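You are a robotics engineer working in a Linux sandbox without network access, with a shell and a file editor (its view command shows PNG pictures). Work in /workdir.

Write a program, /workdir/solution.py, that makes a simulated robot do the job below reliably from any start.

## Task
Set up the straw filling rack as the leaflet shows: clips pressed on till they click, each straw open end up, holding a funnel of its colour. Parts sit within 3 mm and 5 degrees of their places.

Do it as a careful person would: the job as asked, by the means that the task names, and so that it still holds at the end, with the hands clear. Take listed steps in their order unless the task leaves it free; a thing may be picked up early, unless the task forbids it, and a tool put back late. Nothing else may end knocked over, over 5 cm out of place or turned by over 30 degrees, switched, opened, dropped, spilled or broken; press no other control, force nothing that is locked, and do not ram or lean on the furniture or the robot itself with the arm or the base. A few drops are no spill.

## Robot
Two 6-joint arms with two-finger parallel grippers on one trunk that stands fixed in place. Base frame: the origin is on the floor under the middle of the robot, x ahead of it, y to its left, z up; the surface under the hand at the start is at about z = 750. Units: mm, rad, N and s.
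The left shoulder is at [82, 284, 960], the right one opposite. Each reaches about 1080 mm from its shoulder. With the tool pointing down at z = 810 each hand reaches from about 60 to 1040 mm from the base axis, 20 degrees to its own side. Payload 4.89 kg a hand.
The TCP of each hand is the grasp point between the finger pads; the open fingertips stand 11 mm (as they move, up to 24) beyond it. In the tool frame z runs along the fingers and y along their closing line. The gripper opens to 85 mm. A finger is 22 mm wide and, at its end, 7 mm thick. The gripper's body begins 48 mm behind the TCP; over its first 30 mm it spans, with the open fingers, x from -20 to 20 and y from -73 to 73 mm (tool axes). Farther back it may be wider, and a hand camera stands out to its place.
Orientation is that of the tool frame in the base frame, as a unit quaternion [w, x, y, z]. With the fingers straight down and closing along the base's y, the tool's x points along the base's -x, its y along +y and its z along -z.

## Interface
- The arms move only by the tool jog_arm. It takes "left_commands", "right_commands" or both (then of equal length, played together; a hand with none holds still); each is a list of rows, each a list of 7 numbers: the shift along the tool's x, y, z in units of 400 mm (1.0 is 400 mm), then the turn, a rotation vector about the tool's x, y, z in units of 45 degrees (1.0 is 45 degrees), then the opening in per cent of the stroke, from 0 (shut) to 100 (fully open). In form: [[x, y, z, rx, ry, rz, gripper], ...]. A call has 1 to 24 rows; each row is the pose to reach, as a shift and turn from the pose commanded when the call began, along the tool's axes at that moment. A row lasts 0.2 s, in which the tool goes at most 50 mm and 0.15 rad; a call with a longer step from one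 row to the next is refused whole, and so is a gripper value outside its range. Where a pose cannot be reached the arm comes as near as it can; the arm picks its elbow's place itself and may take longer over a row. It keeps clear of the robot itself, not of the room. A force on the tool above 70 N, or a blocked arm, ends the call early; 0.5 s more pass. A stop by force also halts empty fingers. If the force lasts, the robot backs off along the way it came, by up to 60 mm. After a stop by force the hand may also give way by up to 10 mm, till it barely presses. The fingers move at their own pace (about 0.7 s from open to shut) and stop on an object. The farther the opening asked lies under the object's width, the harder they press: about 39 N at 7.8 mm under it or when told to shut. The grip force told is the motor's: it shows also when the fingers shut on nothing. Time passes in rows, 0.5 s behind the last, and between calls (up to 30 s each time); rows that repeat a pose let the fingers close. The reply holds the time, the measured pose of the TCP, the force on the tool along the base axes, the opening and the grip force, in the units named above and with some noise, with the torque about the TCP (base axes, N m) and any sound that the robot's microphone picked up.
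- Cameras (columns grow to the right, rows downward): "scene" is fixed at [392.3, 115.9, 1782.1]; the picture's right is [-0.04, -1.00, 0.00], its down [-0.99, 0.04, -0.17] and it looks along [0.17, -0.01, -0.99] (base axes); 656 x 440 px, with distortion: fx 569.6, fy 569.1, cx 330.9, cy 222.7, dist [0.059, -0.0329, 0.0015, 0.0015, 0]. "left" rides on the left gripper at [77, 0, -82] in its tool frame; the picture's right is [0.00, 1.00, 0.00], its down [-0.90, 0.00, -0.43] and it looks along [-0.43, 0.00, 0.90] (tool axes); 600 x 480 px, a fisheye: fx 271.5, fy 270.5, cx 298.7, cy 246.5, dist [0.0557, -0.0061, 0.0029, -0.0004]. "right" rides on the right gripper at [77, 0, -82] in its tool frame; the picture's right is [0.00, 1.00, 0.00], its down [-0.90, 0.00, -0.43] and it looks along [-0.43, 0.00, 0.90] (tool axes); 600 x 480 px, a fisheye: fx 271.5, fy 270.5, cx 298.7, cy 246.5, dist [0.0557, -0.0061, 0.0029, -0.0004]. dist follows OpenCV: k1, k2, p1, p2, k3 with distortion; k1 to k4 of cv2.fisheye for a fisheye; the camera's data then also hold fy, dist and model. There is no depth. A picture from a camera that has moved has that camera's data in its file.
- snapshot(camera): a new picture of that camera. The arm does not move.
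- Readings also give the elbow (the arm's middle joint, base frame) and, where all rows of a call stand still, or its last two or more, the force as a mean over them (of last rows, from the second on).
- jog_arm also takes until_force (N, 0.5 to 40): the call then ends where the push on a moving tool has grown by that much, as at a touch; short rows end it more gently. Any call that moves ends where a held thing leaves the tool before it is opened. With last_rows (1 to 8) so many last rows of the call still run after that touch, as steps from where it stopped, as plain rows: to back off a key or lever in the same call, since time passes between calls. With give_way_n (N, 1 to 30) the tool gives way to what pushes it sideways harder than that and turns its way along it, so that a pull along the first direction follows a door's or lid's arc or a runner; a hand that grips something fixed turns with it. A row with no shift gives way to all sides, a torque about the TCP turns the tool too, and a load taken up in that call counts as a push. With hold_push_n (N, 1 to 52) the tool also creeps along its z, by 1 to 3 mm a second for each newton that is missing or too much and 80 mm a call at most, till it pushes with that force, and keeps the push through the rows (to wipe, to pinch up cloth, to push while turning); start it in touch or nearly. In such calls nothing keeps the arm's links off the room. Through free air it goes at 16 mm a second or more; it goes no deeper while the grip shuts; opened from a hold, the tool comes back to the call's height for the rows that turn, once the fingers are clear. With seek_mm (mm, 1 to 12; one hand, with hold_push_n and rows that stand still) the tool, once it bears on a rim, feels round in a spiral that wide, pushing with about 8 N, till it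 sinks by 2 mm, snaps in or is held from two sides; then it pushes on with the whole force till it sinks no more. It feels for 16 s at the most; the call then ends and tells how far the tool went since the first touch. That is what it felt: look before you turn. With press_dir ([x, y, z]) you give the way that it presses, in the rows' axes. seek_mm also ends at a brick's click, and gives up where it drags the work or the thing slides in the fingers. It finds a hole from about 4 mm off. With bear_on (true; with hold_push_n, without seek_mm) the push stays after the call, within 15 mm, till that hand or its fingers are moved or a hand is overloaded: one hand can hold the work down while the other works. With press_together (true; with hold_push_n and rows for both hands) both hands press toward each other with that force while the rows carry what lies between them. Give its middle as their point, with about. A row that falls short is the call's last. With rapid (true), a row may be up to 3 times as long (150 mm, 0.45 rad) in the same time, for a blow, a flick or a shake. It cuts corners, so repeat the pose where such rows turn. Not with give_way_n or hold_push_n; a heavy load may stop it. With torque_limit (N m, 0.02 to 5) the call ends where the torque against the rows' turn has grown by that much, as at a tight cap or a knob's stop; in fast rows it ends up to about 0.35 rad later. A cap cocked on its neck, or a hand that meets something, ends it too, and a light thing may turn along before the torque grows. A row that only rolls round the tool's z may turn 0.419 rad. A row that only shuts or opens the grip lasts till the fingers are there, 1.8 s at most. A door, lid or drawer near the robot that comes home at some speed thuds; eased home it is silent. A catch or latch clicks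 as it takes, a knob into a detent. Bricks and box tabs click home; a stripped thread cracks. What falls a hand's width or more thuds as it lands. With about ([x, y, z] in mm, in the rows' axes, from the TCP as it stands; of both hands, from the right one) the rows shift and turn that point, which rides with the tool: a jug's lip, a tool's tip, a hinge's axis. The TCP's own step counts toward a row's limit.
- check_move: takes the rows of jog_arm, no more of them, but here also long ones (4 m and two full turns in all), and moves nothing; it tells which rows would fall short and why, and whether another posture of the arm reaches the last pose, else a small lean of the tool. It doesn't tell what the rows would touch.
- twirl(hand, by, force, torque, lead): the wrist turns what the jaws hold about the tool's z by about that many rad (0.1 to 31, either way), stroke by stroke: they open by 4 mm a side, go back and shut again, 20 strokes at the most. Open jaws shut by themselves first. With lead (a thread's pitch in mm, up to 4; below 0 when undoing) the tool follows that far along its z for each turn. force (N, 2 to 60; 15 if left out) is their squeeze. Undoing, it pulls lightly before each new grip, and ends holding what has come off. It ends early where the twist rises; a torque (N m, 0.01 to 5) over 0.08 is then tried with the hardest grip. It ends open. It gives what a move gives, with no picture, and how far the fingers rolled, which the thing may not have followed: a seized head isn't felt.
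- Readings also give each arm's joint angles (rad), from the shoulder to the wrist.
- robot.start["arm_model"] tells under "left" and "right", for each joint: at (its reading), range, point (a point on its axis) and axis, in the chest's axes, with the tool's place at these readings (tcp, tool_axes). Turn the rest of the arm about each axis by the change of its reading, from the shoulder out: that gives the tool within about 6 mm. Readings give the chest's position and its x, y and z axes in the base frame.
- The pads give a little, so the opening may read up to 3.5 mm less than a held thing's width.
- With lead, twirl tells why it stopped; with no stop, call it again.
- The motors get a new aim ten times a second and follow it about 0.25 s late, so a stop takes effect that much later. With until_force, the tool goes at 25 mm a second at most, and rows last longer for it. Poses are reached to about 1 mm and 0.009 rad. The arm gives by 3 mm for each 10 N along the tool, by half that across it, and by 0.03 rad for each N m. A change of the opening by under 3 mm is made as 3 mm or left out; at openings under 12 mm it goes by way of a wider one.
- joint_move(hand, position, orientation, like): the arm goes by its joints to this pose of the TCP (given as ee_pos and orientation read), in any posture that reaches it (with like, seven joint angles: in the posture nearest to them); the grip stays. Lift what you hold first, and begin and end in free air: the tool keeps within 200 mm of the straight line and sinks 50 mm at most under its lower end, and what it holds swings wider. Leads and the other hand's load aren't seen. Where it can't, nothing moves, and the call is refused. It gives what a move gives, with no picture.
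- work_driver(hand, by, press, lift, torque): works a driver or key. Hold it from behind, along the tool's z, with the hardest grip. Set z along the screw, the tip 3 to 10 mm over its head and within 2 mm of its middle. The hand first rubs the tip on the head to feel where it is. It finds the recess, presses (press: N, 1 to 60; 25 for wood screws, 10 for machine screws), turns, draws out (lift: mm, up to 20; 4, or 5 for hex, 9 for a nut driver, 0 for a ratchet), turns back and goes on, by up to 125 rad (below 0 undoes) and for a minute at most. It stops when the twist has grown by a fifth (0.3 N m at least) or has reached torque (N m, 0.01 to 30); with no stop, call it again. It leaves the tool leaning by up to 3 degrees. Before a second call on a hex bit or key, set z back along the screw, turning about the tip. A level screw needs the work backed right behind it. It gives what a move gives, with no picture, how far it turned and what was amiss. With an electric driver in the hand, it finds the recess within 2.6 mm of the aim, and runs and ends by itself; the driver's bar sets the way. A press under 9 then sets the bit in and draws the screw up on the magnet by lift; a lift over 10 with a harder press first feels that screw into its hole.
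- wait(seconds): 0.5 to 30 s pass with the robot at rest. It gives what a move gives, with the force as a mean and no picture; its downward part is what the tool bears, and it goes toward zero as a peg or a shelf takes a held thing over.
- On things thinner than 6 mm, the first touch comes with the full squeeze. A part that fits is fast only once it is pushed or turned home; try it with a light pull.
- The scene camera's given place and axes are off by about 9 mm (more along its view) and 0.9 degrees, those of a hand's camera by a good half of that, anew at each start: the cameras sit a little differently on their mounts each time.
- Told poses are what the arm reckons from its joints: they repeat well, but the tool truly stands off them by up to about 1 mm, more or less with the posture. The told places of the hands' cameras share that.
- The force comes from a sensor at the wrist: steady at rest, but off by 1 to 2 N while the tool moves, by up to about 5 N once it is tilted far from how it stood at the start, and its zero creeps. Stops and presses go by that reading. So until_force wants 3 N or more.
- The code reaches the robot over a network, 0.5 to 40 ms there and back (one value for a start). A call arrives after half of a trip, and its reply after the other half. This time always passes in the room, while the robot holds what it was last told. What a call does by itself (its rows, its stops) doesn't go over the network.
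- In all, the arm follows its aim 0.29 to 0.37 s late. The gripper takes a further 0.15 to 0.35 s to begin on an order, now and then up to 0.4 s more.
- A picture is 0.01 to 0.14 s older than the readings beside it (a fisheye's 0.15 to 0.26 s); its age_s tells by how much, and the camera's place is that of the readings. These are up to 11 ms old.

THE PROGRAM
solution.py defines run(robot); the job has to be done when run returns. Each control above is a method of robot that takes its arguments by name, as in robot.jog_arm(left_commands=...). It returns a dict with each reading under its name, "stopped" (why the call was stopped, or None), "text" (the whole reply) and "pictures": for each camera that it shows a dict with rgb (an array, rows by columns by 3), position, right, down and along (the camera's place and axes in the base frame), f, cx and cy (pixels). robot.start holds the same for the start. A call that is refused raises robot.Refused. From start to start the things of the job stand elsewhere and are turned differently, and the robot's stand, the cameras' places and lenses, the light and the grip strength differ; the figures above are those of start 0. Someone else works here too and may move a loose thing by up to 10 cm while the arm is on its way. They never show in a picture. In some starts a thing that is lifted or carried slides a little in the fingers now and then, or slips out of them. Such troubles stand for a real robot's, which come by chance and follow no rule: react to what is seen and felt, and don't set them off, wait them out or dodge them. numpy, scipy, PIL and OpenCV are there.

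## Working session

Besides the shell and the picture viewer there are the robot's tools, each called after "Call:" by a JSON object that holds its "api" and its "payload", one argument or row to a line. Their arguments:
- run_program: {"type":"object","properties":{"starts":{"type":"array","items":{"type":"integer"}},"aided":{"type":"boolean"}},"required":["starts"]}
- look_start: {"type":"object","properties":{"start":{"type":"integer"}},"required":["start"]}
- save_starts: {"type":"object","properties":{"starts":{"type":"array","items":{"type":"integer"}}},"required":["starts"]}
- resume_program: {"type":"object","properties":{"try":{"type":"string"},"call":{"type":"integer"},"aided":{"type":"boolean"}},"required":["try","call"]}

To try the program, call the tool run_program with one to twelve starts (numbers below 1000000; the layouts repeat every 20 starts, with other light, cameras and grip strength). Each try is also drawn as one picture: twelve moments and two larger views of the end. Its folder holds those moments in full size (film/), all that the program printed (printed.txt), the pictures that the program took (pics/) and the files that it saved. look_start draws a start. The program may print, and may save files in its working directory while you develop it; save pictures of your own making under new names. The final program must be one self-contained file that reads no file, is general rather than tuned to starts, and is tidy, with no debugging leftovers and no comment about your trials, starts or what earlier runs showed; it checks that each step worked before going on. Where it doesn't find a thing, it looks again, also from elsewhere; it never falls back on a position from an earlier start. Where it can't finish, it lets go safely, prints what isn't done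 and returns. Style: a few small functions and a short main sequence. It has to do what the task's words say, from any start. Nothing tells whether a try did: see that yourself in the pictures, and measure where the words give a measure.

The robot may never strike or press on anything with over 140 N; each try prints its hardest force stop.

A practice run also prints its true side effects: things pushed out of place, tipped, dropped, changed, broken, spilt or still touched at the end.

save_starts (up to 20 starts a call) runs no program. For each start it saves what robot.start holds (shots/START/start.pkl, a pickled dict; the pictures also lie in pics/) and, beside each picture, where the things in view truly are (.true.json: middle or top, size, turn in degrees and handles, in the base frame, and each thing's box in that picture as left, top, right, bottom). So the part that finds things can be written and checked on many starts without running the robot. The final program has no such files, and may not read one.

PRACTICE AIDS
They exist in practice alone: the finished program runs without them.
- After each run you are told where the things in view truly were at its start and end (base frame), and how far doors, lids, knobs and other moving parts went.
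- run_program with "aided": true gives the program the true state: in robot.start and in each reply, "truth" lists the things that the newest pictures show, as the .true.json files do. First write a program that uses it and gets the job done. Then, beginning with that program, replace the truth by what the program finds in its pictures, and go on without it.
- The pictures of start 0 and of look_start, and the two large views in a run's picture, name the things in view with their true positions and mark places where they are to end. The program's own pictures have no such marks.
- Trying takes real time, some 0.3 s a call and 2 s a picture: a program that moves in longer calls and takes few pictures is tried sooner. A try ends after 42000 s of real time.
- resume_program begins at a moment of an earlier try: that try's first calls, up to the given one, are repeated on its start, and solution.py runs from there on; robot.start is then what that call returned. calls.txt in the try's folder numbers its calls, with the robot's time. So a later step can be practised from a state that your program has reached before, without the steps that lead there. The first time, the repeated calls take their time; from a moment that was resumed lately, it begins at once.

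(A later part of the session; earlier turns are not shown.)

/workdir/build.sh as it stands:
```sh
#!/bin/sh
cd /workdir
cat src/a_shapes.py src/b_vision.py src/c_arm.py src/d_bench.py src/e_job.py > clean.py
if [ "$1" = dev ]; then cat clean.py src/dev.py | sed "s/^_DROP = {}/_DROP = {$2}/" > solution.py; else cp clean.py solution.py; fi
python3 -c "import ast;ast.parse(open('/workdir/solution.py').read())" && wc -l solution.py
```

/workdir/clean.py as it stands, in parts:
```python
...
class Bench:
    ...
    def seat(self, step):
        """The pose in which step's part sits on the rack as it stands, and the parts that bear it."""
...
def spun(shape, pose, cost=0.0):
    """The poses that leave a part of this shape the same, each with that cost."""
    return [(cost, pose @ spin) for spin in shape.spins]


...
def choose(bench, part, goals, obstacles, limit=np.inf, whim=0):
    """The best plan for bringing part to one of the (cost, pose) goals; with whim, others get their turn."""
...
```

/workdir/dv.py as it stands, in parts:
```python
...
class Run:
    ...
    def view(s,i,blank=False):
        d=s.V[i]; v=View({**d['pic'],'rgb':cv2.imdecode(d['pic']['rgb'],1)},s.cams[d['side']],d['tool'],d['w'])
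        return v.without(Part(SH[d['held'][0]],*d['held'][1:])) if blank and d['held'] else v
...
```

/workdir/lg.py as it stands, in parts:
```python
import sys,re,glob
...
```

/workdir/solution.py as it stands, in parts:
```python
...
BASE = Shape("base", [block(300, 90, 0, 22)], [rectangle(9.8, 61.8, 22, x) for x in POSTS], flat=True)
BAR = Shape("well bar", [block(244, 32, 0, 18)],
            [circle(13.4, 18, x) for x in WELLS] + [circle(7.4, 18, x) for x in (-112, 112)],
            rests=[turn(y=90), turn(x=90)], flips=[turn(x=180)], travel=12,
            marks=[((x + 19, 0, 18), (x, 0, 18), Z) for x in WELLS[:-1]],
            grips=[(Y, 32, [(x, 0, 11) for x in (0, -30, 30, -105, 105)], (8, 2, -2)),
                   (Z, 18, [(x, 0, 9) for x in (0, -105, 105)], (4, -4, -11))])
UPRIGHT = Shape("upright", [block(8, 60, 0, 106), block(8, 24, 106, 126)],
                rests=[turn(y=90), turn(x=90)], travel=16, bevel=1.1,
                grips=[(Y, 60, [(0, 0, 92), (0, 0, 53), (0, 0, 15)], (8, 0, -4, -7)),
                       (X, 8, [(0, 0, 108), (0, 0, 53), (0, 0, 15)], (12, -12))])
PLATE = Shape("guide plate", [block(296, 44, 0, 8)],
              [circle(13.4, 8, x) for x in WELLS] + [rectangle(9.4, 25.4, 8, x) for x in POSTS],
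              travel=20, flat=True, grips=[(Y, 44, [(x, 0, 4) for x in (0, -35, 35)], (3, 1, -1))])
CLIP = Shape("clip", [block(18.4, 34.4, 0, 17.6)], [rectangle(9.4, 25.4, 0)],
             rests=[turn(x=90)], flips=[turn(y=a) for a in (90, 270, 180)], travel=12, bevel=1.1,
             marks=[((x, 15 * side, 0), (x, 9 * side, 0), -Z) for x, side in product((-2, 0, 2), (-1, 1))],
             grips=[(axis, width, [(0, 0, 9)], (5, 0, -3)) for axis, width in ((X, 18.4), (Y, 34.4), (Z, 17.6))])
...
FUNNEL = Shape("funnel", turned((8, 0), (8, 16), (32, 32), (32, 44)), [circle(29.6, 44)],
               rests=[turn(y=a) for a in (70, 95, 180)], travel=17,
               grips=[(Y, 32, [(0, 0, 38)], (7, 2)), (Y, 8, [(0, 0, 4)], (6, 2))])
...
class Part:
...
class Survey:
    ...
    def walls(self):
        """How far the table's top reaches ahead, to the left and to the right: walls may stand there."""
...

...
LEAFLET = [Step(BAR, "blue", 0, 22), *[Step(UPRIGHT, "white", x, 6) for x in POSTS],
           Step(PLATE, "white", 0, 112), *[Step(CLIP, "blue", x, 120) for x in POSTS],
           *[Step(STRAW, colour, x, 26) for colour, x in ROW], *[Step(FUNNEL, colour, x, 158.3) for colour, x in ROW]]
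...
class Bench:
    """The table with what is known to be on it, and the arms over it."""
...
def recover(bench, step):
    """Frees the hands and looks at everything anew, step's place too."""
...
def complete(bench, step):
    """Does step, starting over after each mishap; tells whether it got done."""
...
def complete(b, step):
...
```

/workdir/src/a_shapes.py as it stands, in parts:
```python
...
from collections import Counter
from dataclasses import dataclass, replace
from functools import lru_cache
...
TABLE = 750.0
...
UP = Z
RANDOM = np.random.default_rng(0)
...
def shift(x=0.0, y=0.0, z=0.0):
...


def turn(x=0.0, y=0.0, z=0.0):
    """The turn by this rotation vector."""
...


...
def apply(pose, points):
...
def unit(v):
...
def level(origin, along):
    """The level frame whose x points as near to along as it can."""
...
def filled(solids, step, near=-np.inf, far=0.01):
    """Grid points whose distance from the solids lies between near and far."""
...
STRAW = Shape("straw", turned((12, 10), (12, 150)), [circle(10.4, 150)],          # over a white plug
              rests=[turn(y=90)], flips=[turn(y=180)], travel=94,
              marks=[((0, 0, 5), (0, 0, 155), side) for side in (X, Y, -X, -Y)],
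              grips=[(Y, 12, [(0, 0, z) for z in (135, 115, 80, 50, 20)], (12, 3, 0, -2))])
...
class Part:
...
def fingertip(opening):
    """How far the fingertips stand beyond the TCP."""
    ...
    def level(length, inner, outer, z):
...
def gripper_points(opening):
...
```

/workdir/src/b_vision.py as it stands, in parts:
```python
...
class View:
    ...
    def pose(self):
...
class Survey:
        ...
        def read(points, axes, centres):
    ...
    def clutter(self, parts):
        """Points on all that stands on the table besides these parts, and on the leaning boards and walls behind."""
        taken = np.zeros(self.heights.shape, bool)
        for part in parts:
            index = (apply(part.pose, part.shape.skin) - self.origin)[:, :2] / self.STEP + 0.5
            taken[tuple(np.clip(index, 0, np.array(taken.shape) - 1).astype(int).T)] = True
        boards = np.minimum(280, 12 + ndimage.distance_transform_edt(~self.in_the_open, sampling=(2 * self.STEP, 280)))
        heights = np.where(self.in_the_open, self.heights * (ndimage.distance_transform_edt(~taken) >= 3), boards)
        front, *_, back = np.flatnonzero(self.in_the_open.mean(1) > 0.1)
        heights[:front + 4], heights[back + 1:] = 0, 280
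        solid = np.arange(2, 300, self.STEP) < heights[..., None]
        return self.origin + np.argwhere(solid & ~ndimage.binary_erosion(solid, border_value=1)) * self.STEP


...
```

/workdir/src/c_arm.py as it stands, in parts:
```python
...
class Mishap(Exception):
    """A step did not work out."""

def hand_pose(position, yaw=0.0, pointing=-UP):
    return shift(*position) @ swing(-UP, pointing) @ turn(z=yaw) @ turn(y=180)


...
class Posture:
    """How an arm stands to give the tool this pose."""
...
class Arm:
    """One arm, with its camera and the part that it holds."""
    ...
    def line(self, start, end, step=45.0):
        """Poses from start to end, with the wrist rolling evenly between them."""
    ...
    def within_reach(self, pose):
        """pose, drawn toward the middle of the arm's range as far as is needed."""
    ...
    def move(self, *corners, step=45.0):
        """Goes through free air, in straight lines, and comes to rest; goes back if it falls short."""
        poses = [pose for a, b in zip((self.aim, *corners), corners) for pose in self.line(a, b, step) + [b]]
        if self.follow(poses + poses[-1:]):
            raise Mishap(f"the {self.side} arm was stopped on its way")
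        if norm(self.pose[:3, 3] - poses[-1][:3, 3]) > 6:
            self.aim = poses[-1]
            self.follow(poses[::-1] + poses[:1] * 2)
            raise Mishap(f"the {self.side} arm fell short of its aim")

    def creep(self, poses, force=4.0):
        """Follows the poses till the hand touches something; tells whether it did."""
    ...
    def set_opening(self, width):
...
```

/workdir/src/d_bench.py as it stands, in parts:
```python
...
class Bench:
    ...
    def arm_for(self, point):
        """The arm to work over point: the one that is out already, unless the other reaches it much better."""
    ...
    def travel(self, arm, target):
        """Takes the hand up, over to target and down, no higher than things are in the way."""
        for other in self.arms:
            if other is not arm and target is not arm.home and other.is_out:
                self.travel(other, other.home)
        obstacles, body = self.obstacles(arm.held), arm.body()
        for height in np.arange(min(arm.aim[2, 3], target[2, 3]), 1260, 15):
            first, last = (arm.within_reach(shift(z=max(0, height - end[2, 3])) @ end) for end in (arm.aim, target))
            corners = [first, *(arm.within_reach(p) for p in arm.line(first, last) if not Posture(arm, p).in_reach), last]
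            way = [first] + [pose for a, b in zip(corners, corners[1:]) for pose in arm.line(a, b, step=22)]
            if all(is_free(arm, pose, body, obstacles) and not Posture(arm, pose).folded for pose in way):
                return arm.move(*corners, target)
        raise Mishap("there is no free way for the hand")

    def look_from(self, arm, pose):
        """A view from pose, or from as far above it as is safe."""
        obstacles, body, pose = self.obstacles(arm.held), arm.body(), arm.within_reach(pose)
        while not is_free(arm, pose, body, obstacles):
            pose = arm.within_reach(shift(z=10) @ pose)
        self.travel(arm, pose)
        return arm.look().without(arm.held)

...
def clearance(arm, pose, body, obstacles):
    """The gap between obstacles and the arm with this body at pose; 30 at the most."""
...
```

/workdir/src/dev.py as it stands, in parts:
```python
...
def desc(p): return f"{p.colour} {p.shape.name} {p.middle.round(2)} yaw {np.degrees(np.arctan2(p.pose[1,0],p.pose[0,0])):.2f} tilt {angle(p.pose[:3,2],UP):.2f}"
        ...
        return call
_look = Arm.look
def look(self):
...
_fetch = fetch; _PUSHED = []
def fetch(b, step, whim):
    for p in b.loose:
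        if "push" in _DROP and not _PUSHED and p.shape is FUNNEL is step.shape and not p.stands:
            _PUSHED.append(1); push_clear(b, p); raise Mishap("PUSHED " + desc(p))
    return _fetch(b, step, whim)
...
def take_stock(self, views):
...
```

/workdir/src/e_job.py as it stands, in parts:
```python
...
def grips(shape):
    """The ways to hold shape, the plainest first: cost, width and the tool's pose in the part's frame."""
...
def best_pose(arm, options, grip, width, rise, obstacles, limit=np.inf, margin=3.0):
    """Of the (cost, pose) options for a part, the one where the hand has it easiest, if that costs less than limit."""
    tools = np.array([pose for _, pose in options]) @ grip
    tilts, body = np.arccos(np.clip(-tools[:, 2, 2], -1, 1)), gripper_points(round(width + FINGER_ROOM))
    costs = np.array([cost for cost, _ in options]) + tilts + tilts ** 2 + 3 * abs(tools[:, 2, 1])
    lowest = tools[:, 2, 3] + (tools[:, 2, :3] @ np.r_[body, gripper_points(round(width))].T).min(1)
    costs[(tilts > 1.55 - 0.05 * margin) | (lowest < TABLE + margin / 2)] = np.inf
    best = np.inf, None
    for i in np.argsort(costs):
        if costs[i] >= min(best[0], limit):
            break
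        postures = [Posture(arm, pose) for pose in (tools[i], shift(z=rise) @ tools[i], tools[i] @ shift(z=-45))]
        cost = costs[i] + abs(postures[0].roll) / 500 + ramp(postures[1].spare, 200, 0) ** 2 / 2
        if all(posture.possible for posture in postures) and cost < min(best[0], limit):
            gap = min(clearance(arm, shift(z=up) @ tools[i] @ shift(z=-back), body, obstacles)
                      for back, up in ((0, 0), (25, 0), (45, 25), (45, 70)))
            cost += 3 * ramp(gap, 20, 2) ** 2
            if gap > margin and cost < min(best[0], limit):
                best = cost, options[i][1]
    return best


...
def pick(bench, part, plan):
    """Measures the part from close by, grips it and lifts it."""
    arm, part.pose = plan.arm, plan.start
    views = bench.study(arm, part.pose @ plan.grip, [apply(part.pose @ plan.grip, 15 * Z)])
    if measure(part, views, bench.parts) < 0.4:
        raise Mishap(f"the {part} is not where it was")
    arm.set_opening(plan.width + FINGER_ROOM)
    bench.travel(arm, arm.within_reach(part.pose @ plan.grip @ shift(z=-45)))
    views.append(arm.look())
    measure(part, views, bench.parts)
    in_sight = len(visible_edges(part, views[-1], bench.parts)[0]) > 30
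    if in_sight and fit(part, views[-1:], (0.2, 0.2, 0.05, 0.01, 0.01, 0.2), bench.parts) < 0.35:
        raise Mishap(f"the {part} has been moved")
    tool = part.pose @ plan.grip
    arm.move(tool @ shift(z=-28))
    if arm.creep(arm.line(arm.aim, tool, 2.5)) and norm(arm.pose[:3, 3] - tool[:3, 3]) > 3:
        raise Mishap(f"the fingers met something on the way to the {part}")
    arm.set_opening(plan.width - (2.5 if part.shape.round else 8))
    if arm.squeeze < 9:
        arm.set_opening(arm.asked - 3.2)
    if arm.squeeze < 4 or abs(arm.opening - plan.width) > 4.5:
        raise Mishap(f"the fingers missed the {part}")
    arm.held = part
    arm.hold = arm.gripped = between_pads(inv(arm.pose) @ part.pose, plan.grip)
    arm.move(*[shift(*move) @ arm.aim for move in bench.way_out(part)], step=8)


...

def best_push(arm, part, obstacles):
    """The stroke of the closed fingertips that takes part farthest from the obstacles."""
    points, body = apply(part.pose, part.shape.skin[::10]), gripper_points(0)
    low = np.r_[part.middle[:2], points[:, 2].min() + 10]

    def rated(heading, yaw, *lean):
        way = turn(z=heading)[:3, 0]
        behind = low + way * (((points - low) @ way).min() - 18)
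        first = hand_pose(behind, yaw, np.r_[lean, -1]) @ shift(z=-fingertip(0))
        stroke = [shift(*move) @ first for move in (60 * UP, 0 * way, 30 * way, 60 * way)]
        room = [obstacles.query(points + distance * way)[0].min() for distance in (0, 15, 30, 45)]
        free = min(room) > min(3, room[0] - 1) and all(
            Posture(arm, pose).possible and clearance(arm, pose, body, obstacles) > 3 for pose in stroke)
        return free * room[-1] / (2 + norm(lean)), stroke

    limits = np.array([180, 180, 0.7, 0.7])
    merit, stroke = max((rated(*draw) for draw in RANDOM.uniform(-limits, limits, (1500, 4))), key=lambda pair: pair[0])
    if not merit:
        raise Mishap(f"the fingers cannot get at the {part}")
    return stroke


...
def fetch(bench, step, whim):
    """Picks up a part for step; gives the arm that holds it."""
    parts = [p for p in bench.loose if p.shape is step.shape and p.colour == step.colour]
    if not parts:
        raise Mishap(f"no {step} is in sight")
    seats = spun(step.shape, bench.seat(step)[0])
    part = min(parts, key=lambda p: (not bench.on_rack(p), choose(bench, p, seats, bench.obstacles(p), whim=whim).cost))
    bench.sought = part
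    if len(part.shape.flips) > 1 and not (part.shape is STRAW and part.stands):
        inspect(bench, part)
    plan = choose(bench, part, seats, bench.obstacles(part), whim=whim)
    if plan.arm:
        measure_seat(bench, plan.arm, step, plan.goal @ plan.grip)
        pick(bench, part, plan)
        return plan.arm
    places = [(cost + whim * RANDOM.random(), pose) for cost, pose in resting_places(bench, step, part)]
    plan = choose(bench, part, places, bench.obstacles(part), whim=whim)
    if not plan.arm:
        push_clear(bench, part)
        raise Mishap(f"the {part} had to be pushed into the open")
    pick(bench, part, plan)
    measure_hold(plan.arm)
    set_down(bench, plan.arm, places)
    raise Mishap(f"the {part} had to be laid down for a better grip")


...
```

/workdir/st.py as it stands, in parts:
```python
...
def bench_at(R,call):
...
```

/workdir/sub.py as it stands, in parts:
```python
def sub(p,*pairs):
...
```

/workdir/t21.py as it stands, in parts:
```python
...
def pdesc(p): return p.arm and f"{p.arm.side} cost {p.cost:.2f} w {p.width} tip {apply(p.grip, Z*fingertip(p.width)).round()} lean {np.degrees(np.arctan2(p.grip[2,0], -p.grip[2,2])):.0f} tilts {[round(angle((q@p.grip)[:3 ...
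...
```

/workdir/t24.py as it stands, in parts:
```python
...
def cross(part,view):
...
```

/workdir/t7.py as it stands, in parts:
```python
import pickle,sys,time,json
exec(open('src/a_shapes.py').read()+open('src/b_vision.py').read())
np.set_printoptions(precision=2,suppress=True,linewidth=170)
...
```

```bash
cd /workdir && cp -r src src_024 && cat sub.py && cat > p1.py <<'E'
from sub import *
sub('src/b_vision.py',
('''        boards = np.minimum(280, 12 + ndimage.distance_transform_edt(~self.in_the_open, sampling=(2 * self.STEP, 280)))
        heights = np.where(self.in_the_open, self.heights * (ndimage.distance_transform_edt(~taken) >= 3), boards)
''','''        behind = ndimage.maximum_filter(~self.in_the_open, (7, 1))
        boards = np.minimum(280, ndimage.distance_transform_edt(behind, sampling=(2 * self.STEP, 300)) - 12)
        heights = np.where(behind, boards, self.heights * (ndimage.distance_transform_edt(~taken) >= 3))
'''))
sub('src/c_arm.py',
('''def hand_pose(''','''class OutOfReach(Mishap):
    """The hand did not get to where it was to go."""


def hand_pose('''),
('''raise Mishap(f"the {self.side} arm fell short of its aim")''','''raise OutOfReach(f"the {self.side} arm fell short of its aim")'''))
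sub('src/a_shapes.py',('from dataclasses','from contextlib import suppress\nfrom dataclasses'))
sub('src/d_bench.py',
('''raise Mishap("there is no free way for the hand")''','''raise OutOfReach("there is no free way for the hand")'''),
('''"""A view from pose, or from as far above it as is safe."""''','''"""A view from pose, from as far above it as is safe, or else from where the hand is."""'''),
('''        self.travel(arm, pose)
        return arm.look()''','''        with suppress(OutOfReach):
            self.travel(arm, pose)
        return arm.look()'''))
s=open('src/e_job.py').read()
a,b=s.index('def best_push'),s.index('def fetch')
s=s[:a]+'''def random_push(part, obstacles):
    """A stroke of the closed fingertips against part: its merit, the hand's first pose and the part's shift."""
    sizes, corners = np.ptp(part.shape.corners, axis=0), apply(part.pose, part.shape.corners)
    heading = RANDOM.choice(np.arange(0, 360, 90 if sizes.max() > 100 else 5))          # a long part would swerve
    way = (turn(z=heading) @ level(0 * Z, part.pose[:3, sizes.argmax()]))[:3, 0]
    length, aside, yaw, *lean = RANDOM.uniform((30, -6, -180, -0.7, -0.7), (190, 6, 180, 0.7, 0.7))
    behind = part.middle + aside * np.cross(UP, way) + (((corners - part.middle) @ way).min() - 28) * way
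    first = hand_pose(behind, yaw, np.r_[lean, -1]) @ shift(z=-fingertip(0))
    first = shift(z=max(TABLE, corners[:, 2].min()) + 3 - apply(first, gripper_points(0))[:, 2].min()) @ first
    room = obstacles.query(apply(part.pose, part.shape.grips[0][2]) + length * way)[0].max()
    return min(room, 45) - 0.1 * length - abs(aside) - 10 * norm(lean), first, length * way


def push_clear(bench, part):
    """Pushes a part that cannot be gripped out into the open."""
    arm, obstacles = bench.arm_for(part.middle), bench.obstacles(part)
    core = apply(part.pose, RANDOM.permutation(filled(part.shape.solids, 3, far=-3))[:150])
    for _, first, move in sorted((random_push(part, obstacles) for _ in range(6000)), key=lambda push: -push[0]):
        stroke = [shift(*step) @ first for step in (60 * UP, *np.linspace(0 * Z, move + 15 * unit(move), 8))]
        if (all(Posture(arm, pose).possible and clearance(arm, pose, gripper_points(0), obstacles) > 2.5 for pose in stroke)
                and min(obstacles.query(core + step)[0].min() for step in np.linspace(move / 9, move, 9)) > 1.5):
            bench.travel(arm, stroke[0])
            arm.set_opening(0)
            arm.creep(arm.line(stroke[0], first, 3) + arm.line(first, stroke[-1], 3), force=6)
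            return arm.move(arm.within_reach(arm.aim @ shift(z=-60)), step=10)
    raise Mishap(f"the fingers cannot get at the {part}")


'''+s[b:]
open('src/e_job.py','w').write(s)
sub('src/e_job.py',
('''            gap = min(clearance(arm, shift(z=up) @ tools[i] @ shift(z=-back), body, obstacles)
                      for back, up in ((0, 0), (25, 0), (45, 25), (45, 70)))
''','''            lifted = [(0, up) for up in range(0, rise if options[i][1][2, 2] > 0.9 else 1, 30)]
            gap = min(clearance(arm, shift(z=up) @ tools[i] @ shift(z=-back), body, obstacles)
                      for back, up in (*lifted, (25, 0), (45, 25), (45, 70)))
'''),
('''    if arm.creep(arm.line(arm.aim, tool, 2.5)) and norm(arm.pose[:3, 3] - tool[:3, 3]) > 3:
''','''    if all(arm.creep(arm.line(arm.aim, tool, 2.5)) and norm(arm.pose[:3, 3] - tool[:3, 3]) > 3 for _ in range(2)):
'''),
('''    if not plan.arm:
        push_clear(bench, part)
''','''    if not plan.arm and not whim:
        raise Mishap(f"there seems to be no way to grip the {part}")
    if not plan.arm:
        push_clear(bench, part)
'''))
sub('src/dev.py',
('''_look = Arm.look''','''_move = Arm.move
def move(self, *corners, **k):
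    try: _move(self, *corners, **k)
    except OutOfReach: log("SHORT", self.side, corners[-1][:3].round(3).tolist()); raise
Arm.move = move
_look = Arm.look'''))
E
python3 p1.py && cat t21.py && cat > t48.py <<'E'
from st import *
import time
R=Run('24_58')
for call in (900,1030,1100,1160,1230,1440,1860):
    b=bench_at(R,call); part=next(p for p in b.loose if p.shape is STRAW and not p.stands)
    log=[]
    b.travel=lambda arm,T: log.append(arm.side)
    for a in b.arms:
        a.set_opening=lambda w:0; a.move=lambda *a,**k:0
        a.creep=lambda P,force: log.append((apply(min(P,key=lambda T:round(T[2,3],1)),Z*fingertip(0)).round(),apply(P[-1],Z*fingertip(0)).round(),P[-1][:3,2],P[-1][:3,1]))
    t=time.time()
    try: push_clear(b,part)
    except Mishap as m: log.append(m)
    print(call,apply(part.pose,[0*Z,150*Z]).round().tolist(),*log,'%.0fs'%(time.time()-t))
E
python3 t48.py
```

```text
def sub(p,*pairs):
    p='/workdir/src/'+p+'.py'; s=open(p).read()
    for a,b in pairs:
        assert s.count(a)==1,(p,a,s.count(a)); s=s.replace(a,b)
    open(p,'w').write(s)
def between(p,a,b,new):
    p='/workdir/src/'+p+'.py'; s=open(p).read(); assert s.count(a)==1,(a,s.count(a))
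    i=s.index(a); j=s.index(b,i+1) if b else len(s); open(p,'w').write(s[:i]+new+s[j:])Traceback (most recent call last):
  File "/workdir/p1.py", line 2, in <module>
    sub('src/b_vision.py',
    ~~~^^^^^^^^^^^^^^^^^^^
    ('''        boards = np.minimum(280, 12 + ndimage.distance_transform_edt(~self.in_the_open, sampling=(2 * self.STEP, 280)))
    ^^^^^^^^^^^^^^^^^^^^^^^^^^^^^^^^^^^^^^^^^^^^^^^^^^^^^^^^^^^^^^^^^^^^^^^^^^^^^^^^^^^^^^^^^^^^^^^^^^^^^^^^^^^^^^^^^^^^^^^^^^^
    ...<3 lines>...
            heights = np.where(behind, boards, self.heights * (ndimage.distance_transform_edt(~taken) >= 3))
            ^^^^^^^^^^^^^^^^^^^^^^^^^^^^^^^^^^^^^^^^^^^^^^^^^^^^^^^^^^^^^^^^^^^^^^^^^^^^^^^^^^^^^^^^^^^^^^^^
    '''))
    ^^^^^
  File "/workdir/sub.py", line 2, in sub
    p='/workdir/src/'+p+'.py'; s=open(p).read()
                                 ~~~~^^^
FileNotFoundError: [Errno 2] No such file or directory: '/workdir/src/src/b_vision.py.py'
python3.13: can't open file '/workdir/t48.py': [Errno 2] No such file or directory
```

```bash
cd /workdir && sed -i -E "s#sub\('src/(\w+)\.py'#sub('\1'#" p1.py && python3 p1.py && cat t21.py | head -20; cat > t48.py <<'E'
from st import *
import time
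R=Run('24_58')
for call in (900,1030,1100,1160,1230,1440,1860):
    b=bench_at(R,call); part=next(p for p in b.loose if p.shape is STRAW and not p.stands)
    log=[]
    b.travel=lambda arm,T: log.append(arm.side)
    for a in b.arms:
        a.set_opening=lambda w:0; a.move=lambda *a,**k:0
        a.creep=lambda P,force: log.append((apply(min(P,key=lambda T:round(T[2,3],1)),Z*fingertip(0)).round().tolist(),apply(P[-1],Z*fingertip(0)).round().tolist(),P[-1][:3,2].round(2).tolist(),P[-1][:3,1].round(2).tolist()))
    t=time.time()
    try: push_clear(b,part)
    except Mishap as m: log.append(m)
    print(call,apply(part.pose,[0*Z,150*Z]).round().tolist(),*log,'%.0fs'%(time.time()-t))
E
python3 t48.py
```

```text
from dv import *
import time,resource
class FR:
    start={f'{s}_{k}':v for s,y in (('left',430),('right',-430)) for k,v in dict(orientation=[0,0,1,0],ee_pos=[360,y,1160],grip_width=85,gripper_force=0,ft_force=[0,0,0]).items()}
def pdesc(p): return p.arm and f"{p.arm.side} cost {p.cost:.2f} w {p.width} tip {apply(p.grip, Z*fingertip(p.width)).round()} lean {np.degrees(np.arctan2(p.grip[2,0], -p.grip[2,2])):.0f} tilts {[round(angle((q@p.grip)[:3,2],-UP)) for q in (p.start,p.goal)]} goal tilt {angle(p.goal[:3,2],UP):.0f}"
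if __name__=='__main__':
    R=Run('16_22'); b=Bench(FR); b.base=R.fit(1)[0]; t=time.time()
    b.take_stock([R.view(i) for i in range(22)]); print(time.time()-t,len(b.loose),resource.getrusage(0).ru_maxrss//1000)
    for step in LEAFLET:
        t=time.time(); seats=spun(step.shape,b.seat(step)[0])
        pl=[(choose(b,p,seats),p) for p in b.loose if p.shape is step.shape and p.colour==step.colour]; p,part=min(pl,key=lambda a:a[0].cost)
        print(step,pdesc(p),'%.0fs'%(time.time()-t))
        if step.x in (0,132,95):
          for rest in [*step.shape.rests[1:],*step.shape.flips[1:]]:
            T=turn(z=35)@frame(rest[:3,:3],0*Z); q=Part(step.shape,step.colour,shift(480,-250,750-apply(T,step.shape.corners)[:,2].min())@T); t=time.time()
            p=choose(b,q,seats); print('    tilt %.0f'%angle(T[:3,2],UP),pdesc(p) or 'VIA '+str(pdesc(choose(b,q,resting_places(b,q)))),'%.0fs'%(time.time()-t))
        b.loose.remove(part); part.pose=b.seat(step)[0]; b.mounted[step]=part
    print(b.free_spot(part))
900 [[566.0, -116.0, 757.0], [564.0, 34.0, 757.0]] left ([563.0, 62.0, 758.0], [565.0, -61.0, 758.0], [0.34, 0.14, -0.93], [-0.87, 0.42, -0.25]) 6s
1030 [[562.0, 41.0, 759.0], [563.0, -109.0, 757.0]] left ([563.0, 59.0, 759.0], [563.0, -61.0, 759.0], [0.39, 0.04, -0.92], [-0.81, -0.46, -0.37]) 5s
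1100 [[572.0, -138.0, 758.0], [571.0, 12.0, 758.0]] left ([565.0, 40.0, 760.0], [566.0, -59.0, 760.0], [0.29, -0.36, -0.89], [-0.9, 0.22, -0.38]) 16s
1160 [[570.0, 22.0, 757.0], [572.0, -128.0, 759.0]] left ([566.0, 40.0, 760.0], [567.0, -60.0, 760.0], [0.37, 0.24, -0.9], [0.93, -0.02, 0.38]) 10s
1230 [[572.0, -138.0, 756.0], [571.0, 12.0, 758.0]] left ([568.0, 40.0, 758.0], [569.0, -48.0, 758.0], [0.31, -0.21, -0.93], [0.95, 0.18, 0.27]) 7s
1440 [[571.0, -151.0, 756.0], [574.0, -1.0, 759.0]] left ([571.0, 27.0, 759.0], [569.0, -51.0, 759.0], [0.52, 0.15, -0.84], [0.85, -0.08, 0.52]) 11s
1860 [[571.0, -151.0, 759.0], [574.0, -1.0, 758.0]] left ([571.0, 27.0, 761.0], [570.0, -50.0, 761.0], [0.34, 0.29, -0.9], [-0.94, 0.15, -0.31]) 8s
```

```bash
cd /workdir && ls -d runs/02[0-4]* | while read d; do [ -f $d/dev.pkl ] && [ -f $d/views0000.pkl ] && echo -n "${d#runs/} "; done; echo; (timeout 560 python3 t46.py 24_60 24_58 24_83 > v/o1.txt 2>&1 &  timeout 560 python3 t46.py 24_64 24_67 23_40 > v/o2.txt 2>&1; wait); cat v/o1.txt v/o2.txt
```

```text
021_start42 021_start43 021_start44 021_start45 021_start55 022_start29 022_start33 022_start37 022_start39 022_start46 023_start38 023_start40 023_start49 023_start59 023_start63 024_start58 024_start60 024_start64 024_start67 024_start83 
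24_60 18 worst 0.1 [ 992.  752. 1040.] 96s
   b2.5 u0.5 u0.6 p3.4 c2.3 c3.7 s0.5 s0.6 s0.1 s4.0 s0.4 s1.4 f0.1 f0.3 f0.2 f0.3 f0.2 f0.1
24_58 18 worst 0.2 [1088.  648. 1040.] 84s
   b3.5 u1.3 u1.6 p0.6 c3.6 c6.4 s0.6 s0.8 s0.2 s0.6 s0.3 s0.6 f0.1 f0.2 f0.7 f0.8 f0.2 f1.3
24_83 18 worst 0.1 [1040.  600. 1040.] 101s
   b3.7 u1.5 u3.0 p2.8 c2.9 c5.2 s0.7 s0.8 s0.2 s1.6 s0.3 s1.4 f0.6 f1.9 f0.2 f0.2 f0.2 f0.2
24_64 18 worst 0.5 [ 992.  800. 1040.] 100s
   b3.8 u0.7 u1.0 p3.0 c2.6 c3.9 s0.6 s0.6 s0.3 s0.6 s0.2 s1.3 f0.1 f0.6 f0.2 f0.3 f0.2 f0.2
24_67 18 worst 0.1 [1096.  800. 1040.] 82s
   b3.5 u1.3 u1.7 p4.2 c6.4 c3.0 s0.6 s1.1 s0.2 s0.6 s0.1 s0.9 f0.2 f0.5 f0.3 f0.3 f0.1 f0.3
23_40 18 worst 9.0 [ 992.  752. 1040.] 97s
     red straw [538.18 357.49 836.81] yaw 21.08 tilt 0.01 | red straw [538.17 357.48 827.76] yaw -88.65 tilt 0.08
     yellow straw [494.12 317.23 837.  ] yaw 125.89 tilt 0.07 | yellow straw [494.05 317.23 828.91] yaw 109.49 tilt 0.15
     green straw [538.2  317.51 836.77] yaw -72.63 tilt 0.06 | green straw [538.15 317.57 831.73] yaw -172.72 tilt 0.07
   b2.5 u0.4 u0.4 p4.0 c2.3 c3.7 s0.5 s0.6 s0.1 s4.0 s0.7 s1.2 f0.1 f0.3 f0.3 f0.3 f0.1 f0.1
```

```bash
cd /workdir && cat > mkres.py <<'E'
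# mkres.py RUN call stepindex [more steps]: dev program that restores the bench and does those steps
from st import *
import base64,os
R=Run(sys.argv[1]); b=bench_at(R,int(sys.argv[2]))
st=dict(base=b.base.pose.tolist(),mounted=[(LEAFLET.index(s),p.pose.tolist()) for s,p in b.mounted.items()],
        loose=[(p.shape.name,p.colour,p.pose.tolist()) for p in b.loose],
        cams={a.side:(a.camera.error.tolist(),a.camera.wood.tolist()) for a in b.arms},walls=b.arms[0].walls.tolist())
os.system('./build.sh dev')
open('solution.py','a').write(f'''
_ST = {st!r}
def _run(robot):
    b = Bench(robot); SH = {{s.name: s for s in (BASE,BAR,PLATE,UPRIGHT,CLIP,STRAW,FUNNEL)}}
    b.base = b.sought = Part(BASE, "white", np.array(_ST["base"]))
    b.mounted = {{LEAFLET[i]: Part(LEAFLET[i].shape, LEAFLET[i].colour, np.array(T)) for i, T in _ST["mounted"]}}
    b.loose = [Part(SH[n], c, np.array(T)) for n, c, T in _ST["loose"]]
    for a in b.arms: a.camera.error, a.camera.wood = np.array(_ST["cams"][a.side][0]), np.float32(_ST["cams"][a.side][1]); a.walls = np.array(_ST["walls"]); a.asked = min(85, a.opening)
    steps = [LEAFLET[i] for i in {list(map(int,sys.argv[3:]))}]
    recover(b, steps[0])
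    for s in steps: print(s, complete(b, s))
''')
E
python3 mkres.py 24_58 1110 9 && (nohup python3 t46.py 21_42 21_43 21_44 21_45 21_55 22_29 22_33 22_37 22_39 22_46 23_38 23_49 23_59 23_63 > v/o1.txt 2>&1 &) ; sed -n 1107,1112p runs/024_start58/calls.txt
```

```text
1522 solution.py
1107 2875.6 s jog_arm
1108 2880.2 s jog_arm
1109 2881.5 s jog_arm
1110 2883.9 s jog_arm
1111 2888.5 s jog_arm
1112 2890.9 s jog_arm
```

Call:
{"api": "resume_program", "payload": {
  "try": "024_start58",
  "call": 1110,
  "aided": true
}}

```text
start 58: the program ran to its end; ended at 5099 s after 725 calls; force stops 0; side effects: none; picture: runs/025_start58/film.png
truly, at the start (base frame, mm): filling rack base middle [625.0, -3.0, 767.0], turned -91.0 degrees; well bar middle [778.0, -32.0, 773.0], turned -91.0 degrees; guide plate middle [834.0, 48.0, 768.0], turned -89.0 degrees; white upright middle [780.0, 295.0, 820.0], turned -75.0 degrees; white upright middle [792.0, 247.0, 820.0], turned -75.0 degrees; red straw middle [538.0, 299.0, 832.0], turned -118.0 degrees; red funnel middle [564.0, -264.0, 772.0], turned -169.0 degrees; red straw middle [518.0, 355.0, 832.0], turned -118.0 degrees; red funnel middle [517.0, -134.0, 772.0], turned 108.0 degrees; yellow straw middle [480.0, 285.0, 832.0], turned -118.0 degrees; yellow funnel middle [802.0, -234.0, 772.0], turned -2.0 degrees; yellow straw middle [557.0, 335.0, 832.0], turned -118.0 degrees; yellow funnel middle [624.0, -414.0, 772.0], turned -92.0 degrees; green straw middle [499.0, 320.0, 832.0], turned -118.0 degrees; green funnel middle [741.0, -190.0, 772.0], turned 104.0 degrees; green straw middle [519.0, 264.0, 832.0], turned -118.0 degrees
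truly, at the end (base frame, mm): filling rack base middle [625.0, -3.0, 767.0], turned -91.0 degrees; well bar middle [625.0, -3.0, 781.0], turned -91.0 degrees; guide plate middle [625.0, -3.0, 866.0], turned -91.0 degrees; white upright middle [622.0, -135.0, 819.0], turned -91.0 degrees; white upright middle [627.0, 129.0, 819.0], turned -91.0 degrees; red straw middle [627.0, 92.0, 851.0], turned 135.0 degrees; red funnel middle [564.0, -266.0, 772.0], turned -169.0 degrees; red straw middle [626.0, 54.0, 851.0], turned 157.0 degrees; red funnel middle [517.0, -134.0, 772.0], turned 108.0 degrees; yellow straw middle [625.0, 16.0, 851.0], turned 151.0 degrees; yellow funnel middle [802.0, -234.0, 772.0], turned -2.0 degrees; yellow straw middle [625.0, -22.0, 851.0], turned -156.0 degrees; yellow funnel middle [624.0, -414.0, 772.0], turned -92.0 degrees; green straw middle [499.0, 320.0, 832.0], turned -118.0 degrees; green funnel middle [733.0, -115.0, 761.0], turned 52.0 degrees; green straw middle [519.0, 264.0, 832.0], turned -118.0 degrees
there seems to be no way to grip the yellow straw
there seems to be no way to grip the yellow straw
the yellow straw had to be pushed into the open
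the yellow straw had to be pushed into the open
the left arm fell short of its aim
the yellow straw had to be pushed into the open
the yellow straw had to be pushed into the open
the yellow straw had to be pushed into the open
the yellow straw slipped out of the fingers
yellow straw True
```

```bash
cd /workdir; cat v/o1.txt; python3 lg.py 25 0-999 "until_force': 6|SHORT|MISHAP|STOCK yellow straw|PLAN|inspect|SLIDE" | cut -c1-230
```

```text
21_42 18 worst 6.6 [1144.  696. 1040.] 78s
     green straw [609.79 345.23 836.97] yaw 99.57 tilt 0.08 | green straw [609.63 345.17 830.42] yaw -18.96 tilt 0.41
   b4.2 u1.4 u2.1 p3.3 c4.5 c7.4 s0.6 s0.6 s0.3 s0.7 s0.3 s0.8 f0.1 f0.7 f0.8 f1.5 f0.3 f0.3
21_43 18 worst 7.2 [1040.  600.  952.] 78s
     green straw [588.3  210.66 836.92] yaw -103.06 tilt 0.04 | green straw [588.26 210.67 829.72] yaw -103.45 tilt 0.05
   b3.6 u1.5 u2.8 p3.2 c2.9 c5.2 s0.6 s1.0 s0.2 s0.9 s0.3 s2.2 f0.4 f1.9 f0.2 f0.2 f0.2 f0.2
21_44 18 worst 15.6 [ 992.  800. 1040.] 79s
     red straw [500.9  435.53 837.  ] yaw 112.68 tilt 0.02 | red straw [500.89 435.53 829.54] yaw 27.00 tilt 0.07
     red straw [470.84 487.09 836.68] yaw 17.42 tilt 0.05 | red straw [470.9  487.19 821.09] yaw 145.06 tilt 0.53
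     yellow straw [446.8  410.6  836.42] yaw -93.47 tilt 0.03 | yellow straw [446.77 410.63 834.04] yaw -11.74 tilt 0.05
     green straw [488.75 397.45 836.63] yaw 15.92 tilt 0.04 | green straw [488.74 397.44 830.75] yaw -9.59 tilt 0.17
   b3.6 u0.8 u1.6 p3.2 c2.6 c3.9 s0.5 s1.8 s0.9 s1.9 s0.2 s0.3 f0.1 f0.6 f0.2 f0.5 f0.2 f0.2
21_45 18 worst 0.2 [1088.  648. 1040.] 75s
   b2.5 u1.9 u2.6 p3.0 c2.5 c3.0 s0.6 s1.4 s0.2 s0.6 s0.4 s0.9 f0.2 f0.4 f0.2 f0.3 f0.8 f1.1
21_55 18 worst 5.5 [1136.  752. 1040.] 109s
     red straw [627.51 410.51 836.99] yaw -62.98 tilt 0.09 | red straw [627.28 410.53 831.45] yaw -117.12 tilt 0.13
     green straw [693.09 346.54 836.77] yaw -169.10 tilt 0.04 | green straw [693.07 346.53 833.53] yaw -39.09 tilt 0.13
     green funnel [ 692.33 -141.07  760.32] yaw -127.05 tilt 69.10 | green funnel [ 692.38 -141.07  760.3 ] yaw -132.92 tilt 69.11
   b3.6 u1.2 u2.7 p3.1 c6.0 c6.6 s0.6 s0.5 s0.1 s0.6 s0.1 s0.6 f0.2 f0.8 f0.2 f2.0 f1.0 f5.4
22_29 18 worst 7.5 [1040.  648. 1040.] 70s
     yellow straw [545.12 191.5  837.03] yaw 39.25 tilt 0.05 | yellow straw [545.06 191.48 829.57] yaw -90.43 tilt 0.25
   b3.7 u0.2 u0.7 p3.0 c2.3 cinf s0.9 s1.1 s0.5 s0.8 s0.0 s1.6 f0.0 f0.2 f0.1 f0.8 f0.1 f0.2
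22_33 18 worst 10.9 [1088.  704. 1040.] 87s
     red straw [563.2  335.96 836.88] yaw 10.02 tilt 0.01 | red straw [563.19 335.96 827.31] yaw -92.77 tilt 0.07
     red straw [504.09 342.48 836.66] yaw -100.47 tilt 0.01 | red straw [504.09 342.5  825.74] yaw 152.09 tilt 0.08
   b3.6 u1.8 u1.8 p3.0 c2.4 c2.7 s0.7 s2.2 s0.4 s0.7 s0.5 s5.8 f0.1 f0.2 f0.0 f0.0 f0.1 f1.4
22_37 18 worst 50.0 [1192.  648. 1040.] 81s
     white upright [906.2  319.21 819.2 ] yaw 71.14 tilt 0.04 | white upright [889.83 271.94 819.53] yaw 71.09 tilt 0.13
     green straw [722.85 273.95 836.75] yaw -51.92 tilt 0.08 | green straw [722.76 273.8  828.9 ] yaw -59.81 tilt 0.33
   b3.8 u1.9 u3.8 p3.8 c5.9 c7.8 s0.5 s0.6 s0.0 s2.1 s0.7 s2.2 f0.1 f1.8 f0.6 f0.9 f0.2 f0.5
22_39 18 worst 0.3 [1144.  704. 1040.] 73s
   b4.3 u1.9 u1.7 p3.3 c2.3 c2.3 s1.2 s2.7 s0.4 s0.9 s0.2 s1.3 f0.4 f1.0 f0.4 f0.8 f0.2 f0.4
22_46 18 worst 0.6 [1136.  696. 1040.] 79s
   b2.6 u1.5 u2.0 p3.5 c2.3 c5.2 s0.5 s1.1 s0.4 s0.5 s0.4 s0.5 f0.1 f0.3 f0.1 f0.2 f1.3 f1.5
23_38 18 worst 4.2 [1088.  648. 1040.] 80s
     green straw [518.97 263.24 836.38] yaw -85.54 tilt 0.07 | green straw [518.93 263.23 832.17] yaw -58.73 tilt 0.21
   b3.5 u1.0 u3.8 p0.6 c3.6 c5.7 s0.6 s0.7 s0.2 s0.7 s0.4 s0.6 f0.1 f0.2 f0.7 f0.8 f0.2 f0.4
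23_49 18 worst 0.5 [1040.  648. 1040.] 80s
   b3.5 u0.2 u0.7 p2.9 c2.3 cinf s0.7 s1.7 s0.5 s0.5 s0.0 s1.7 f0.0 f0.2 f0.1 f1.4 f0.1 f0.2
23_59 18 worst 0.4 [1144.  696. 1040.] 82s
   b3.7 u0.5 u1.8 p3.4 c2.3 c2.3 s0.5 s0.7 s0.2 s0.8 s0.3 s0.7 f0.9 f1.1 f0.4 f0.8 f0.2 f1.0
23_63 18 worst 8.0 [1040.  600. 1040.] 82s
     yellow straw [610.79 178.72 836.29] yaw -128.65 tilt 0.05 | yellow straw [610.76 178.75 831.74] yaw -68.99 tilt 0.09
     green straw [588.04 211.71 836.58] yaw 124.20 tilt 0.05 | green straw [587.99 211.71 828.58] yaw 151.93 tilt 0.10
   b3.7 u1.6 u2.8 p3.0 c2.9 c5.2 s0.6 s0.7 s0.2 s1.7 s0.4 s1.5 f0.4 f2.0 f0.2 f0.2 f0.2 f0.2
[44] STOCK yellow straw [570.3 -59.91 755.93] yaw 149.24 tilt 90.69 0.6
[64] fit#4 inspect [20,21,22,23,24,25,26,27] 0.60 yellow straw [570.6 -57.74 757.01] yaw 176.94 tilt 90.08 d [0.3 2.17 1.08 -0.62 -0.01 0.27]
[64] fit#5 inspect [20,21,22,23,24,25,26,27] 0.60 yellow straw [570.62 -57.76 756.98] yaw 176.20 tilt 90.09 d [0.03 -0.02 -0.03 0.01 0. 0. ]
[64] MISHAP there seems to be no way to grip the yellow straw
[106] STOCK yellow straw [571.19 -58.39 756.96] yaw 138.78 tilt 91.33 0.64
[126] fit#10 inspect [48,49,50,51,52,53,54,55] 0.65 yellow straw [571.18 -58.58 756.34] yaw 173.02 tilt 90.20 d [-0.01 -0.2 -0.63 -1.13 -0.02 0.29]
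[126] fit#11 inspect [48,49,50,51,52,53,54,55] 0.65 yellow straw [571.18 -58.57 756.34] yaw 172.83 tilt 90.21 d [-0. 0.01 0. 0. 0. 0. ]
[126] MISHAP there seems to be no way to grip the yellow straw
[169] STOCK yellow straw [571.24 -57.84 757.33] yaw -175.58 tilt 90.17 0.71
[189] fit#16 inspect [76,77,78,79,80,81,82,83] 0.59 yellow straw [570.84 -57.19 756.68] yaw -172.57 tilt 90.30 d [-0.4 0.65 -0.65 -0.13 -0. -0.02]
[189] fit#17 inspect [76,77,78,79,80,81,82,83] 0.58 yellow straw [571.07 -58.23 756.33] yaw 1.21 tilt 89.97 d [0.23 -1.03 -0.35 0.27 0. 0.06]
[193] L {u6} [553.4,33.3,783.2] F [3.2,-0.5,-0.5] w 0.0 34.9
[194] L {u6} [554.0,-22.8,780.7] F [2.9,-0.2,-1.1] w 0.0 34.8
[195] L {u6} [554.1,-61.2,781.3] F [2.0,2.1,1.7] w 0.0 34.6
[196] MISHAP the yellow straw had to be pushed into the open
[240] STOCK yellow straw [571.56 -144.2 757.16] yaw 18.47 tilt 89.91 0.71
[261] fit#22 inspect [104,105,106,107,108,109,110,111] 0.78 yellow straw [571.86 -144.77 755.76] yaw -38.65 tilt 90.19 d [0.3 -0.58 -1.4 -0.28 0. -0.23]
[261] fit#23 inspect [104,105,106,107,108,109,110,111] 0.78 yellow straw [571.85 -144.76 755.79] yaw -33.16 tilt 90.15 d [-0.01 0.01 0.03 0.03 -0. 0.01]
[265] R {u6} [561.0,-230.5,810.5] F [-0.1,2.2,1.0] w 0.0 31.3 TOUCH13 
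[266] MISHAP the yellow straw had to be pushed into the open
[309] STOCK yellow straw [571.1 -144.53 757.05] yaw 166.94 tilt 90.31 0.74
[329] fit#28 inspect [132,133,134,135,136,137,138,139] 0.76 yellow straw [571.13 -145.01 756.8 ] yaw 157.27 tilt 90.57 d [0.03 -0.47 -0.25 0.27 -0.01 0.14]
[329] fit#29 inspect [132,133,134,135,136,137,138,139] 0.76 yellow straw [571.13 -145.01 756.82] yaw 156.43 tilt 90.60 d [-0.01 -0. 0.02 0.02 -0. 0.01]
[333] MISHAP the left arm fell short of its aim
[333] SHORT left [[-0.007,-0.924,0.382,559.125],[-0.993,-0.04,-0.114,-44.13],[0.121,-0.38,-0.917,839.304]]
[376] STOCK yellow straw [571.47 -145.13 756.88] yaw 148.85 tilt 91.01 0.81
[397] fit#34 inspect [160,161,162,163,164,165,166,167] 0.81 yellow straw [571.88 -144.77 755.92] yaw -179.62 tilt 89.96 d [0.4 0.36 -0.95 -1.05 0.02 -0.08]
[397] fit#35 inspect [160,161,162,163,164,165,166,167] 0.79 yellow straw [571.92 -144.67 755.81] yaw 5.50 tilt 90.20 d [0.04 0.1 -0.11 -0.16 0. -0.09]
[401] R {u6} [557.1,-234.9,813.4] F [0.6,1.6,1.2] w 0.0 34.7 TOUCH12 
[402] MISHAP the yellow straw had to be pushed into the open
[447] STOCK yellow straw [571.26 -145.17 756.75] yaw 151.51 tilt 91.10 0.74
[467] fit#40 inspect [188,189,190,191,192,193,194,195] 0.77 yellow straw [571.15 -145.08 756.63] yaw 163.64 tilt 90.58 d [-0.12 0.09 -0.12 -0.51 0.01 0.12]
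[467] fit#41 inspect [188,189,190,191,192,193,194,195] 0.77 yellow straw [571.14 -145.08 756.64] yaw 163.50 tilt 90.59 d [-0. -0. 0.01 0.01 -0. 0.01]
[470] L {u6} [565.0,-232.7,783.0] F [2.8,-0.2,0.3] w 0.0 23.8
[471] L {u6} [565.0,-202.7,781.1] F [2.8,0.1,1.7] w 0.0 24.0 TOUCH13 
[472] MISHAP the yellow straw had to be pushed into the open
[519] STOCK yellow straw [569.76 -132.98 757.13] yaw 76.45 tilt 90.84 0.67
[540] fit#46 inspect [216,217,218,219,220,221,222,223] 0.72 yellow straw [569.89 -133.55 756.45] yaw 66.14 tilt 90.50 d [0.14 -0.57 -0.68 -0.34 -0.02 0.32]
[540] fit#47 inspect [216,217,218,219,220,221,222,223] 0.72 yellow straw [569.89 -133.56 756.46] yaw 66.47 tilt 90.50 d [-0.01 -0.01 0.01 0.01 0. 0.01]
[543] R {u6} [553.5,-28.4,783.1] F [0.4,1.1,-0.4] w 0.0 34.9
[544] R {u6} [556.1,-83.7,781.0] F [0.1,3.1,2.9] w 0.0 35.0
[545] R {u6} [556.1,-83.8,781.0] F [-0.2,3.1,2.8] w 0.0 34.5
[546] MISHAP the yellow straw had to be pushed into the open
[591] STOCK yellow straw [570.93 -167.96 757.66] yaw 172.87 tilt 89.84 0.68
[611] fit#52 inspect [244,245,246,247,248,249,250,251] 0.70 yellow straw [571.1 -168.49 756.87] yaw 176.14 tilt 89.91 d [0.18 -0.53 -0.79 -0.06 -0. 0.06]
[611] fit#53 inspect [244,245,246,247,248,249,250,251] 0.73 yellow straw [571.1 -168.72 756.89] yaw -9.24 tilt 90.20 d [-0.01 -0.24 0.02 0.11 0. 0.04]
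[611] PLAN right yellow straw [571.1 -168.72 756.89] yaw -9.24 tilt 90.20 cost 17.35 w 12 tip [0. 0. 80.] lean -84 tilts [15,6]
[627] MISHAP the yellow straw slipped out of the fingers
[674] STOCK yellow straw [411.18 5.44 756.72] yaw -72.56 tilt 90.04 0.75
[694] fit#61 inspect [276,277,278,279,280,281,282,283] 0.80 yellow straw [409.79 6.02 756.46] yaw -33.06 tilt 90.19 d [-1.39 0.57 -0.26 -0.01 -0.15 -0.01]
[694] fit#62 inspect [276,277,278,279,280,281,282,283] 0.79 yellow straw [411.88 5.88 756.37] yaw 57.24 tilt 90.06 d [2.09 -0.14 -0.09 0.02 0.25 0.01]
[699] PLAN right yellow straw [411.88 5.88 756.37] yaw 57.24 tilt 90.06 cost 7.80 w 12 tip [0. 0. 135.] lean -72 tilts [18,72]
[719] SLIDE left -0.25
```

```bash
cd /workdir && python3 lg.py 22_29 0-999 "PLAN.*clip|MISHAP" | cut -c1-200;  python3 lg.py 23_49 0-999 "PLAN.*clip|MISHAP.*clip" | cut -c1-200; cat > t47.py <<'E'
from st import *
R=Run('22_29'); b=bench_at(R,60); b.take_stock([R.view(j) for j in b.S['views']])
pickle.dump((b.clutter,[(p.shape.name,p.colour,p.pose) for p in b.loose]),open('v/s29.pkl','wb'))
for step in LEAFLET[:4]:
    part=next(p for p in b.loose if p.shape is step.shape); b.loose.remove(part); part.pose=b.seat(step)[0]; b.mounted[step]=part
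for part in b.loose:
  if part.shape is CLIP:
    print(desc(part)); ob=b.obstacles(part)
    for step in LEAFLET[4:6]: print(b.seat(step)[0][:3,3],pdesc(choose(b,part,spun(CLIP,b.seat(step)[0]),ob)))
E
python3 t47.py
```

```text
[80] MISHAP the blue well bar slipped out of the fingers
[198] MISHAP the upright slipped out of the fingers
[319] MISHAP the guide plate slipped out of the fingers
[427] PLAN left blue clip [688.01 -182.04 760.03] yaw -61.09 tilt 0.02 cost 2.87 w 18.4 tip [0. 0. 4.] lean 0 tilts [0,0]
[440] MISHAP the blue clip slipped out of the fingers
[493] PLAN right blue clip [931.17 -219.88 759.32] yaw -136.22 tilt 0.01 cost 4.38 w 18.4 tip [0. 0. 4.] lean 0 tilts [0,0]
[503] MISHAP the fingers met something on the way to the blue clip
[559] PLAN right blue clip [931.5 -219.99 759.34] yaw -137.17 tilt 0.01 cost 4.55 w 18.4 tip [0. 0. 9.] lean 0 tilts [0,0]
[624] PLAN left blue clip [520.43 -135.26 759.24] yaw -154.72 tilt 178.98 cost 19.85 w 34.4 tip [2. 0. 7.] lean 144 tilts [35,54]
[633] MISHAP the blue clip has been moved
[682] PLAN left blue clip [520.4 -135.08 759.46] yaw -154.85 tilt 179.21 cost 19.83 w 34.4 tip [2. 0. 7.] lean 144 tilts [35,54]
[691] MISHAP the blue clip has been moved
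[737] PLAN left blue clip [520.47 -135.2 759.21] yaw -154.96 tilt 178.88 cost 20.89 w 34.4 tip [2. 0. 7.] lean 144 tilts [35,54]
[746] MISHAP the blue clip has been moved
[794] PLAN left blue clip [520.38 -134.96 759.43] yaw -155.01 tilt 178.34 cost 21.68 w 34.4 tip [2. 0. 7.] lean 144 tilts [34,54]
[803] MISHAP the blue clip has been moved
[851] PLAN left blue clip [520.23 -135. 759.38] yaw -154.90 tilt 179.08 cost 20.60 w 34.4 tip [2. 0. 7.] lean 144 tilts [35,54]
[860] MISHAP the blue clip has been moved
[907] PLAN left blue clip [520.36 -135.14 759.29] yaw -155.05 tilt 178.96 cost 20.30 w 34.4 tip [2. 0. 7.] lean 144 tilts [35,54]
[916] MISHAP the blue clip has been moved
[965] PLAN left blue clip [520.28 -135.08 759.56] yaw -155.12 tilt 179.61 cost 26.57 w 34.4 tip [2. 0. 7.] lean 144 tilts [36,54]
[974] MISHAP the blue clip has been moved
[325] PLAN left blue clip [687.92 -182.73 759.42] yaw 118.74 tilt 0.03 cost 2.73 w 18.4 tip [0. 0. 4.] lean 0 tilts [0,0]
[338] MISHAP the blue clip slipped out of the fingers
[395] PLAN left blue clip [657.02 -145.93 759.62] yaw 26.17 tilt 90.01 cost 12.55 w 34.4 tip [5. 0. 8.] lean -84 tilts [6,6]
[415] MISHAP the blue clip had to be laid down for a better grip
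[480] PLAN right blue clip [931.64 -220.17 759.78] yaw -136.62 tilt 0.04 cost 4.78 w 18.4 tip [0. 0. 12.] lean 0 tilts [0,0]
[538] PLAN left blue clip [641.53 458.95 759.06] yaw 26.93 tilt 89.92 cost 8.75 w 34.4 tip [-2. 0. 11.] lean -36 tilts [54,36]
blue clip [ 687.65 -182.25  759.12] yaw -61.20 tilt 0.02
[329.17   0.86 869.87] right cost 2.30 w 18.4 tip [0. 0. 4.] lean 0 tilts [0, 0] goal tilt 0
[592.94 -10.11 869.87] right cost 2.34 w 18.4 tip [0. 0. 4.] lean 0 tilts [0, 0] goal tilt 0
blue clip [ 931.62 -219.96  757.79] yaw -136.44 tilt 0.01
[329.17   0.86 869.87] None
[592.94 -10.11 869.87] None
```

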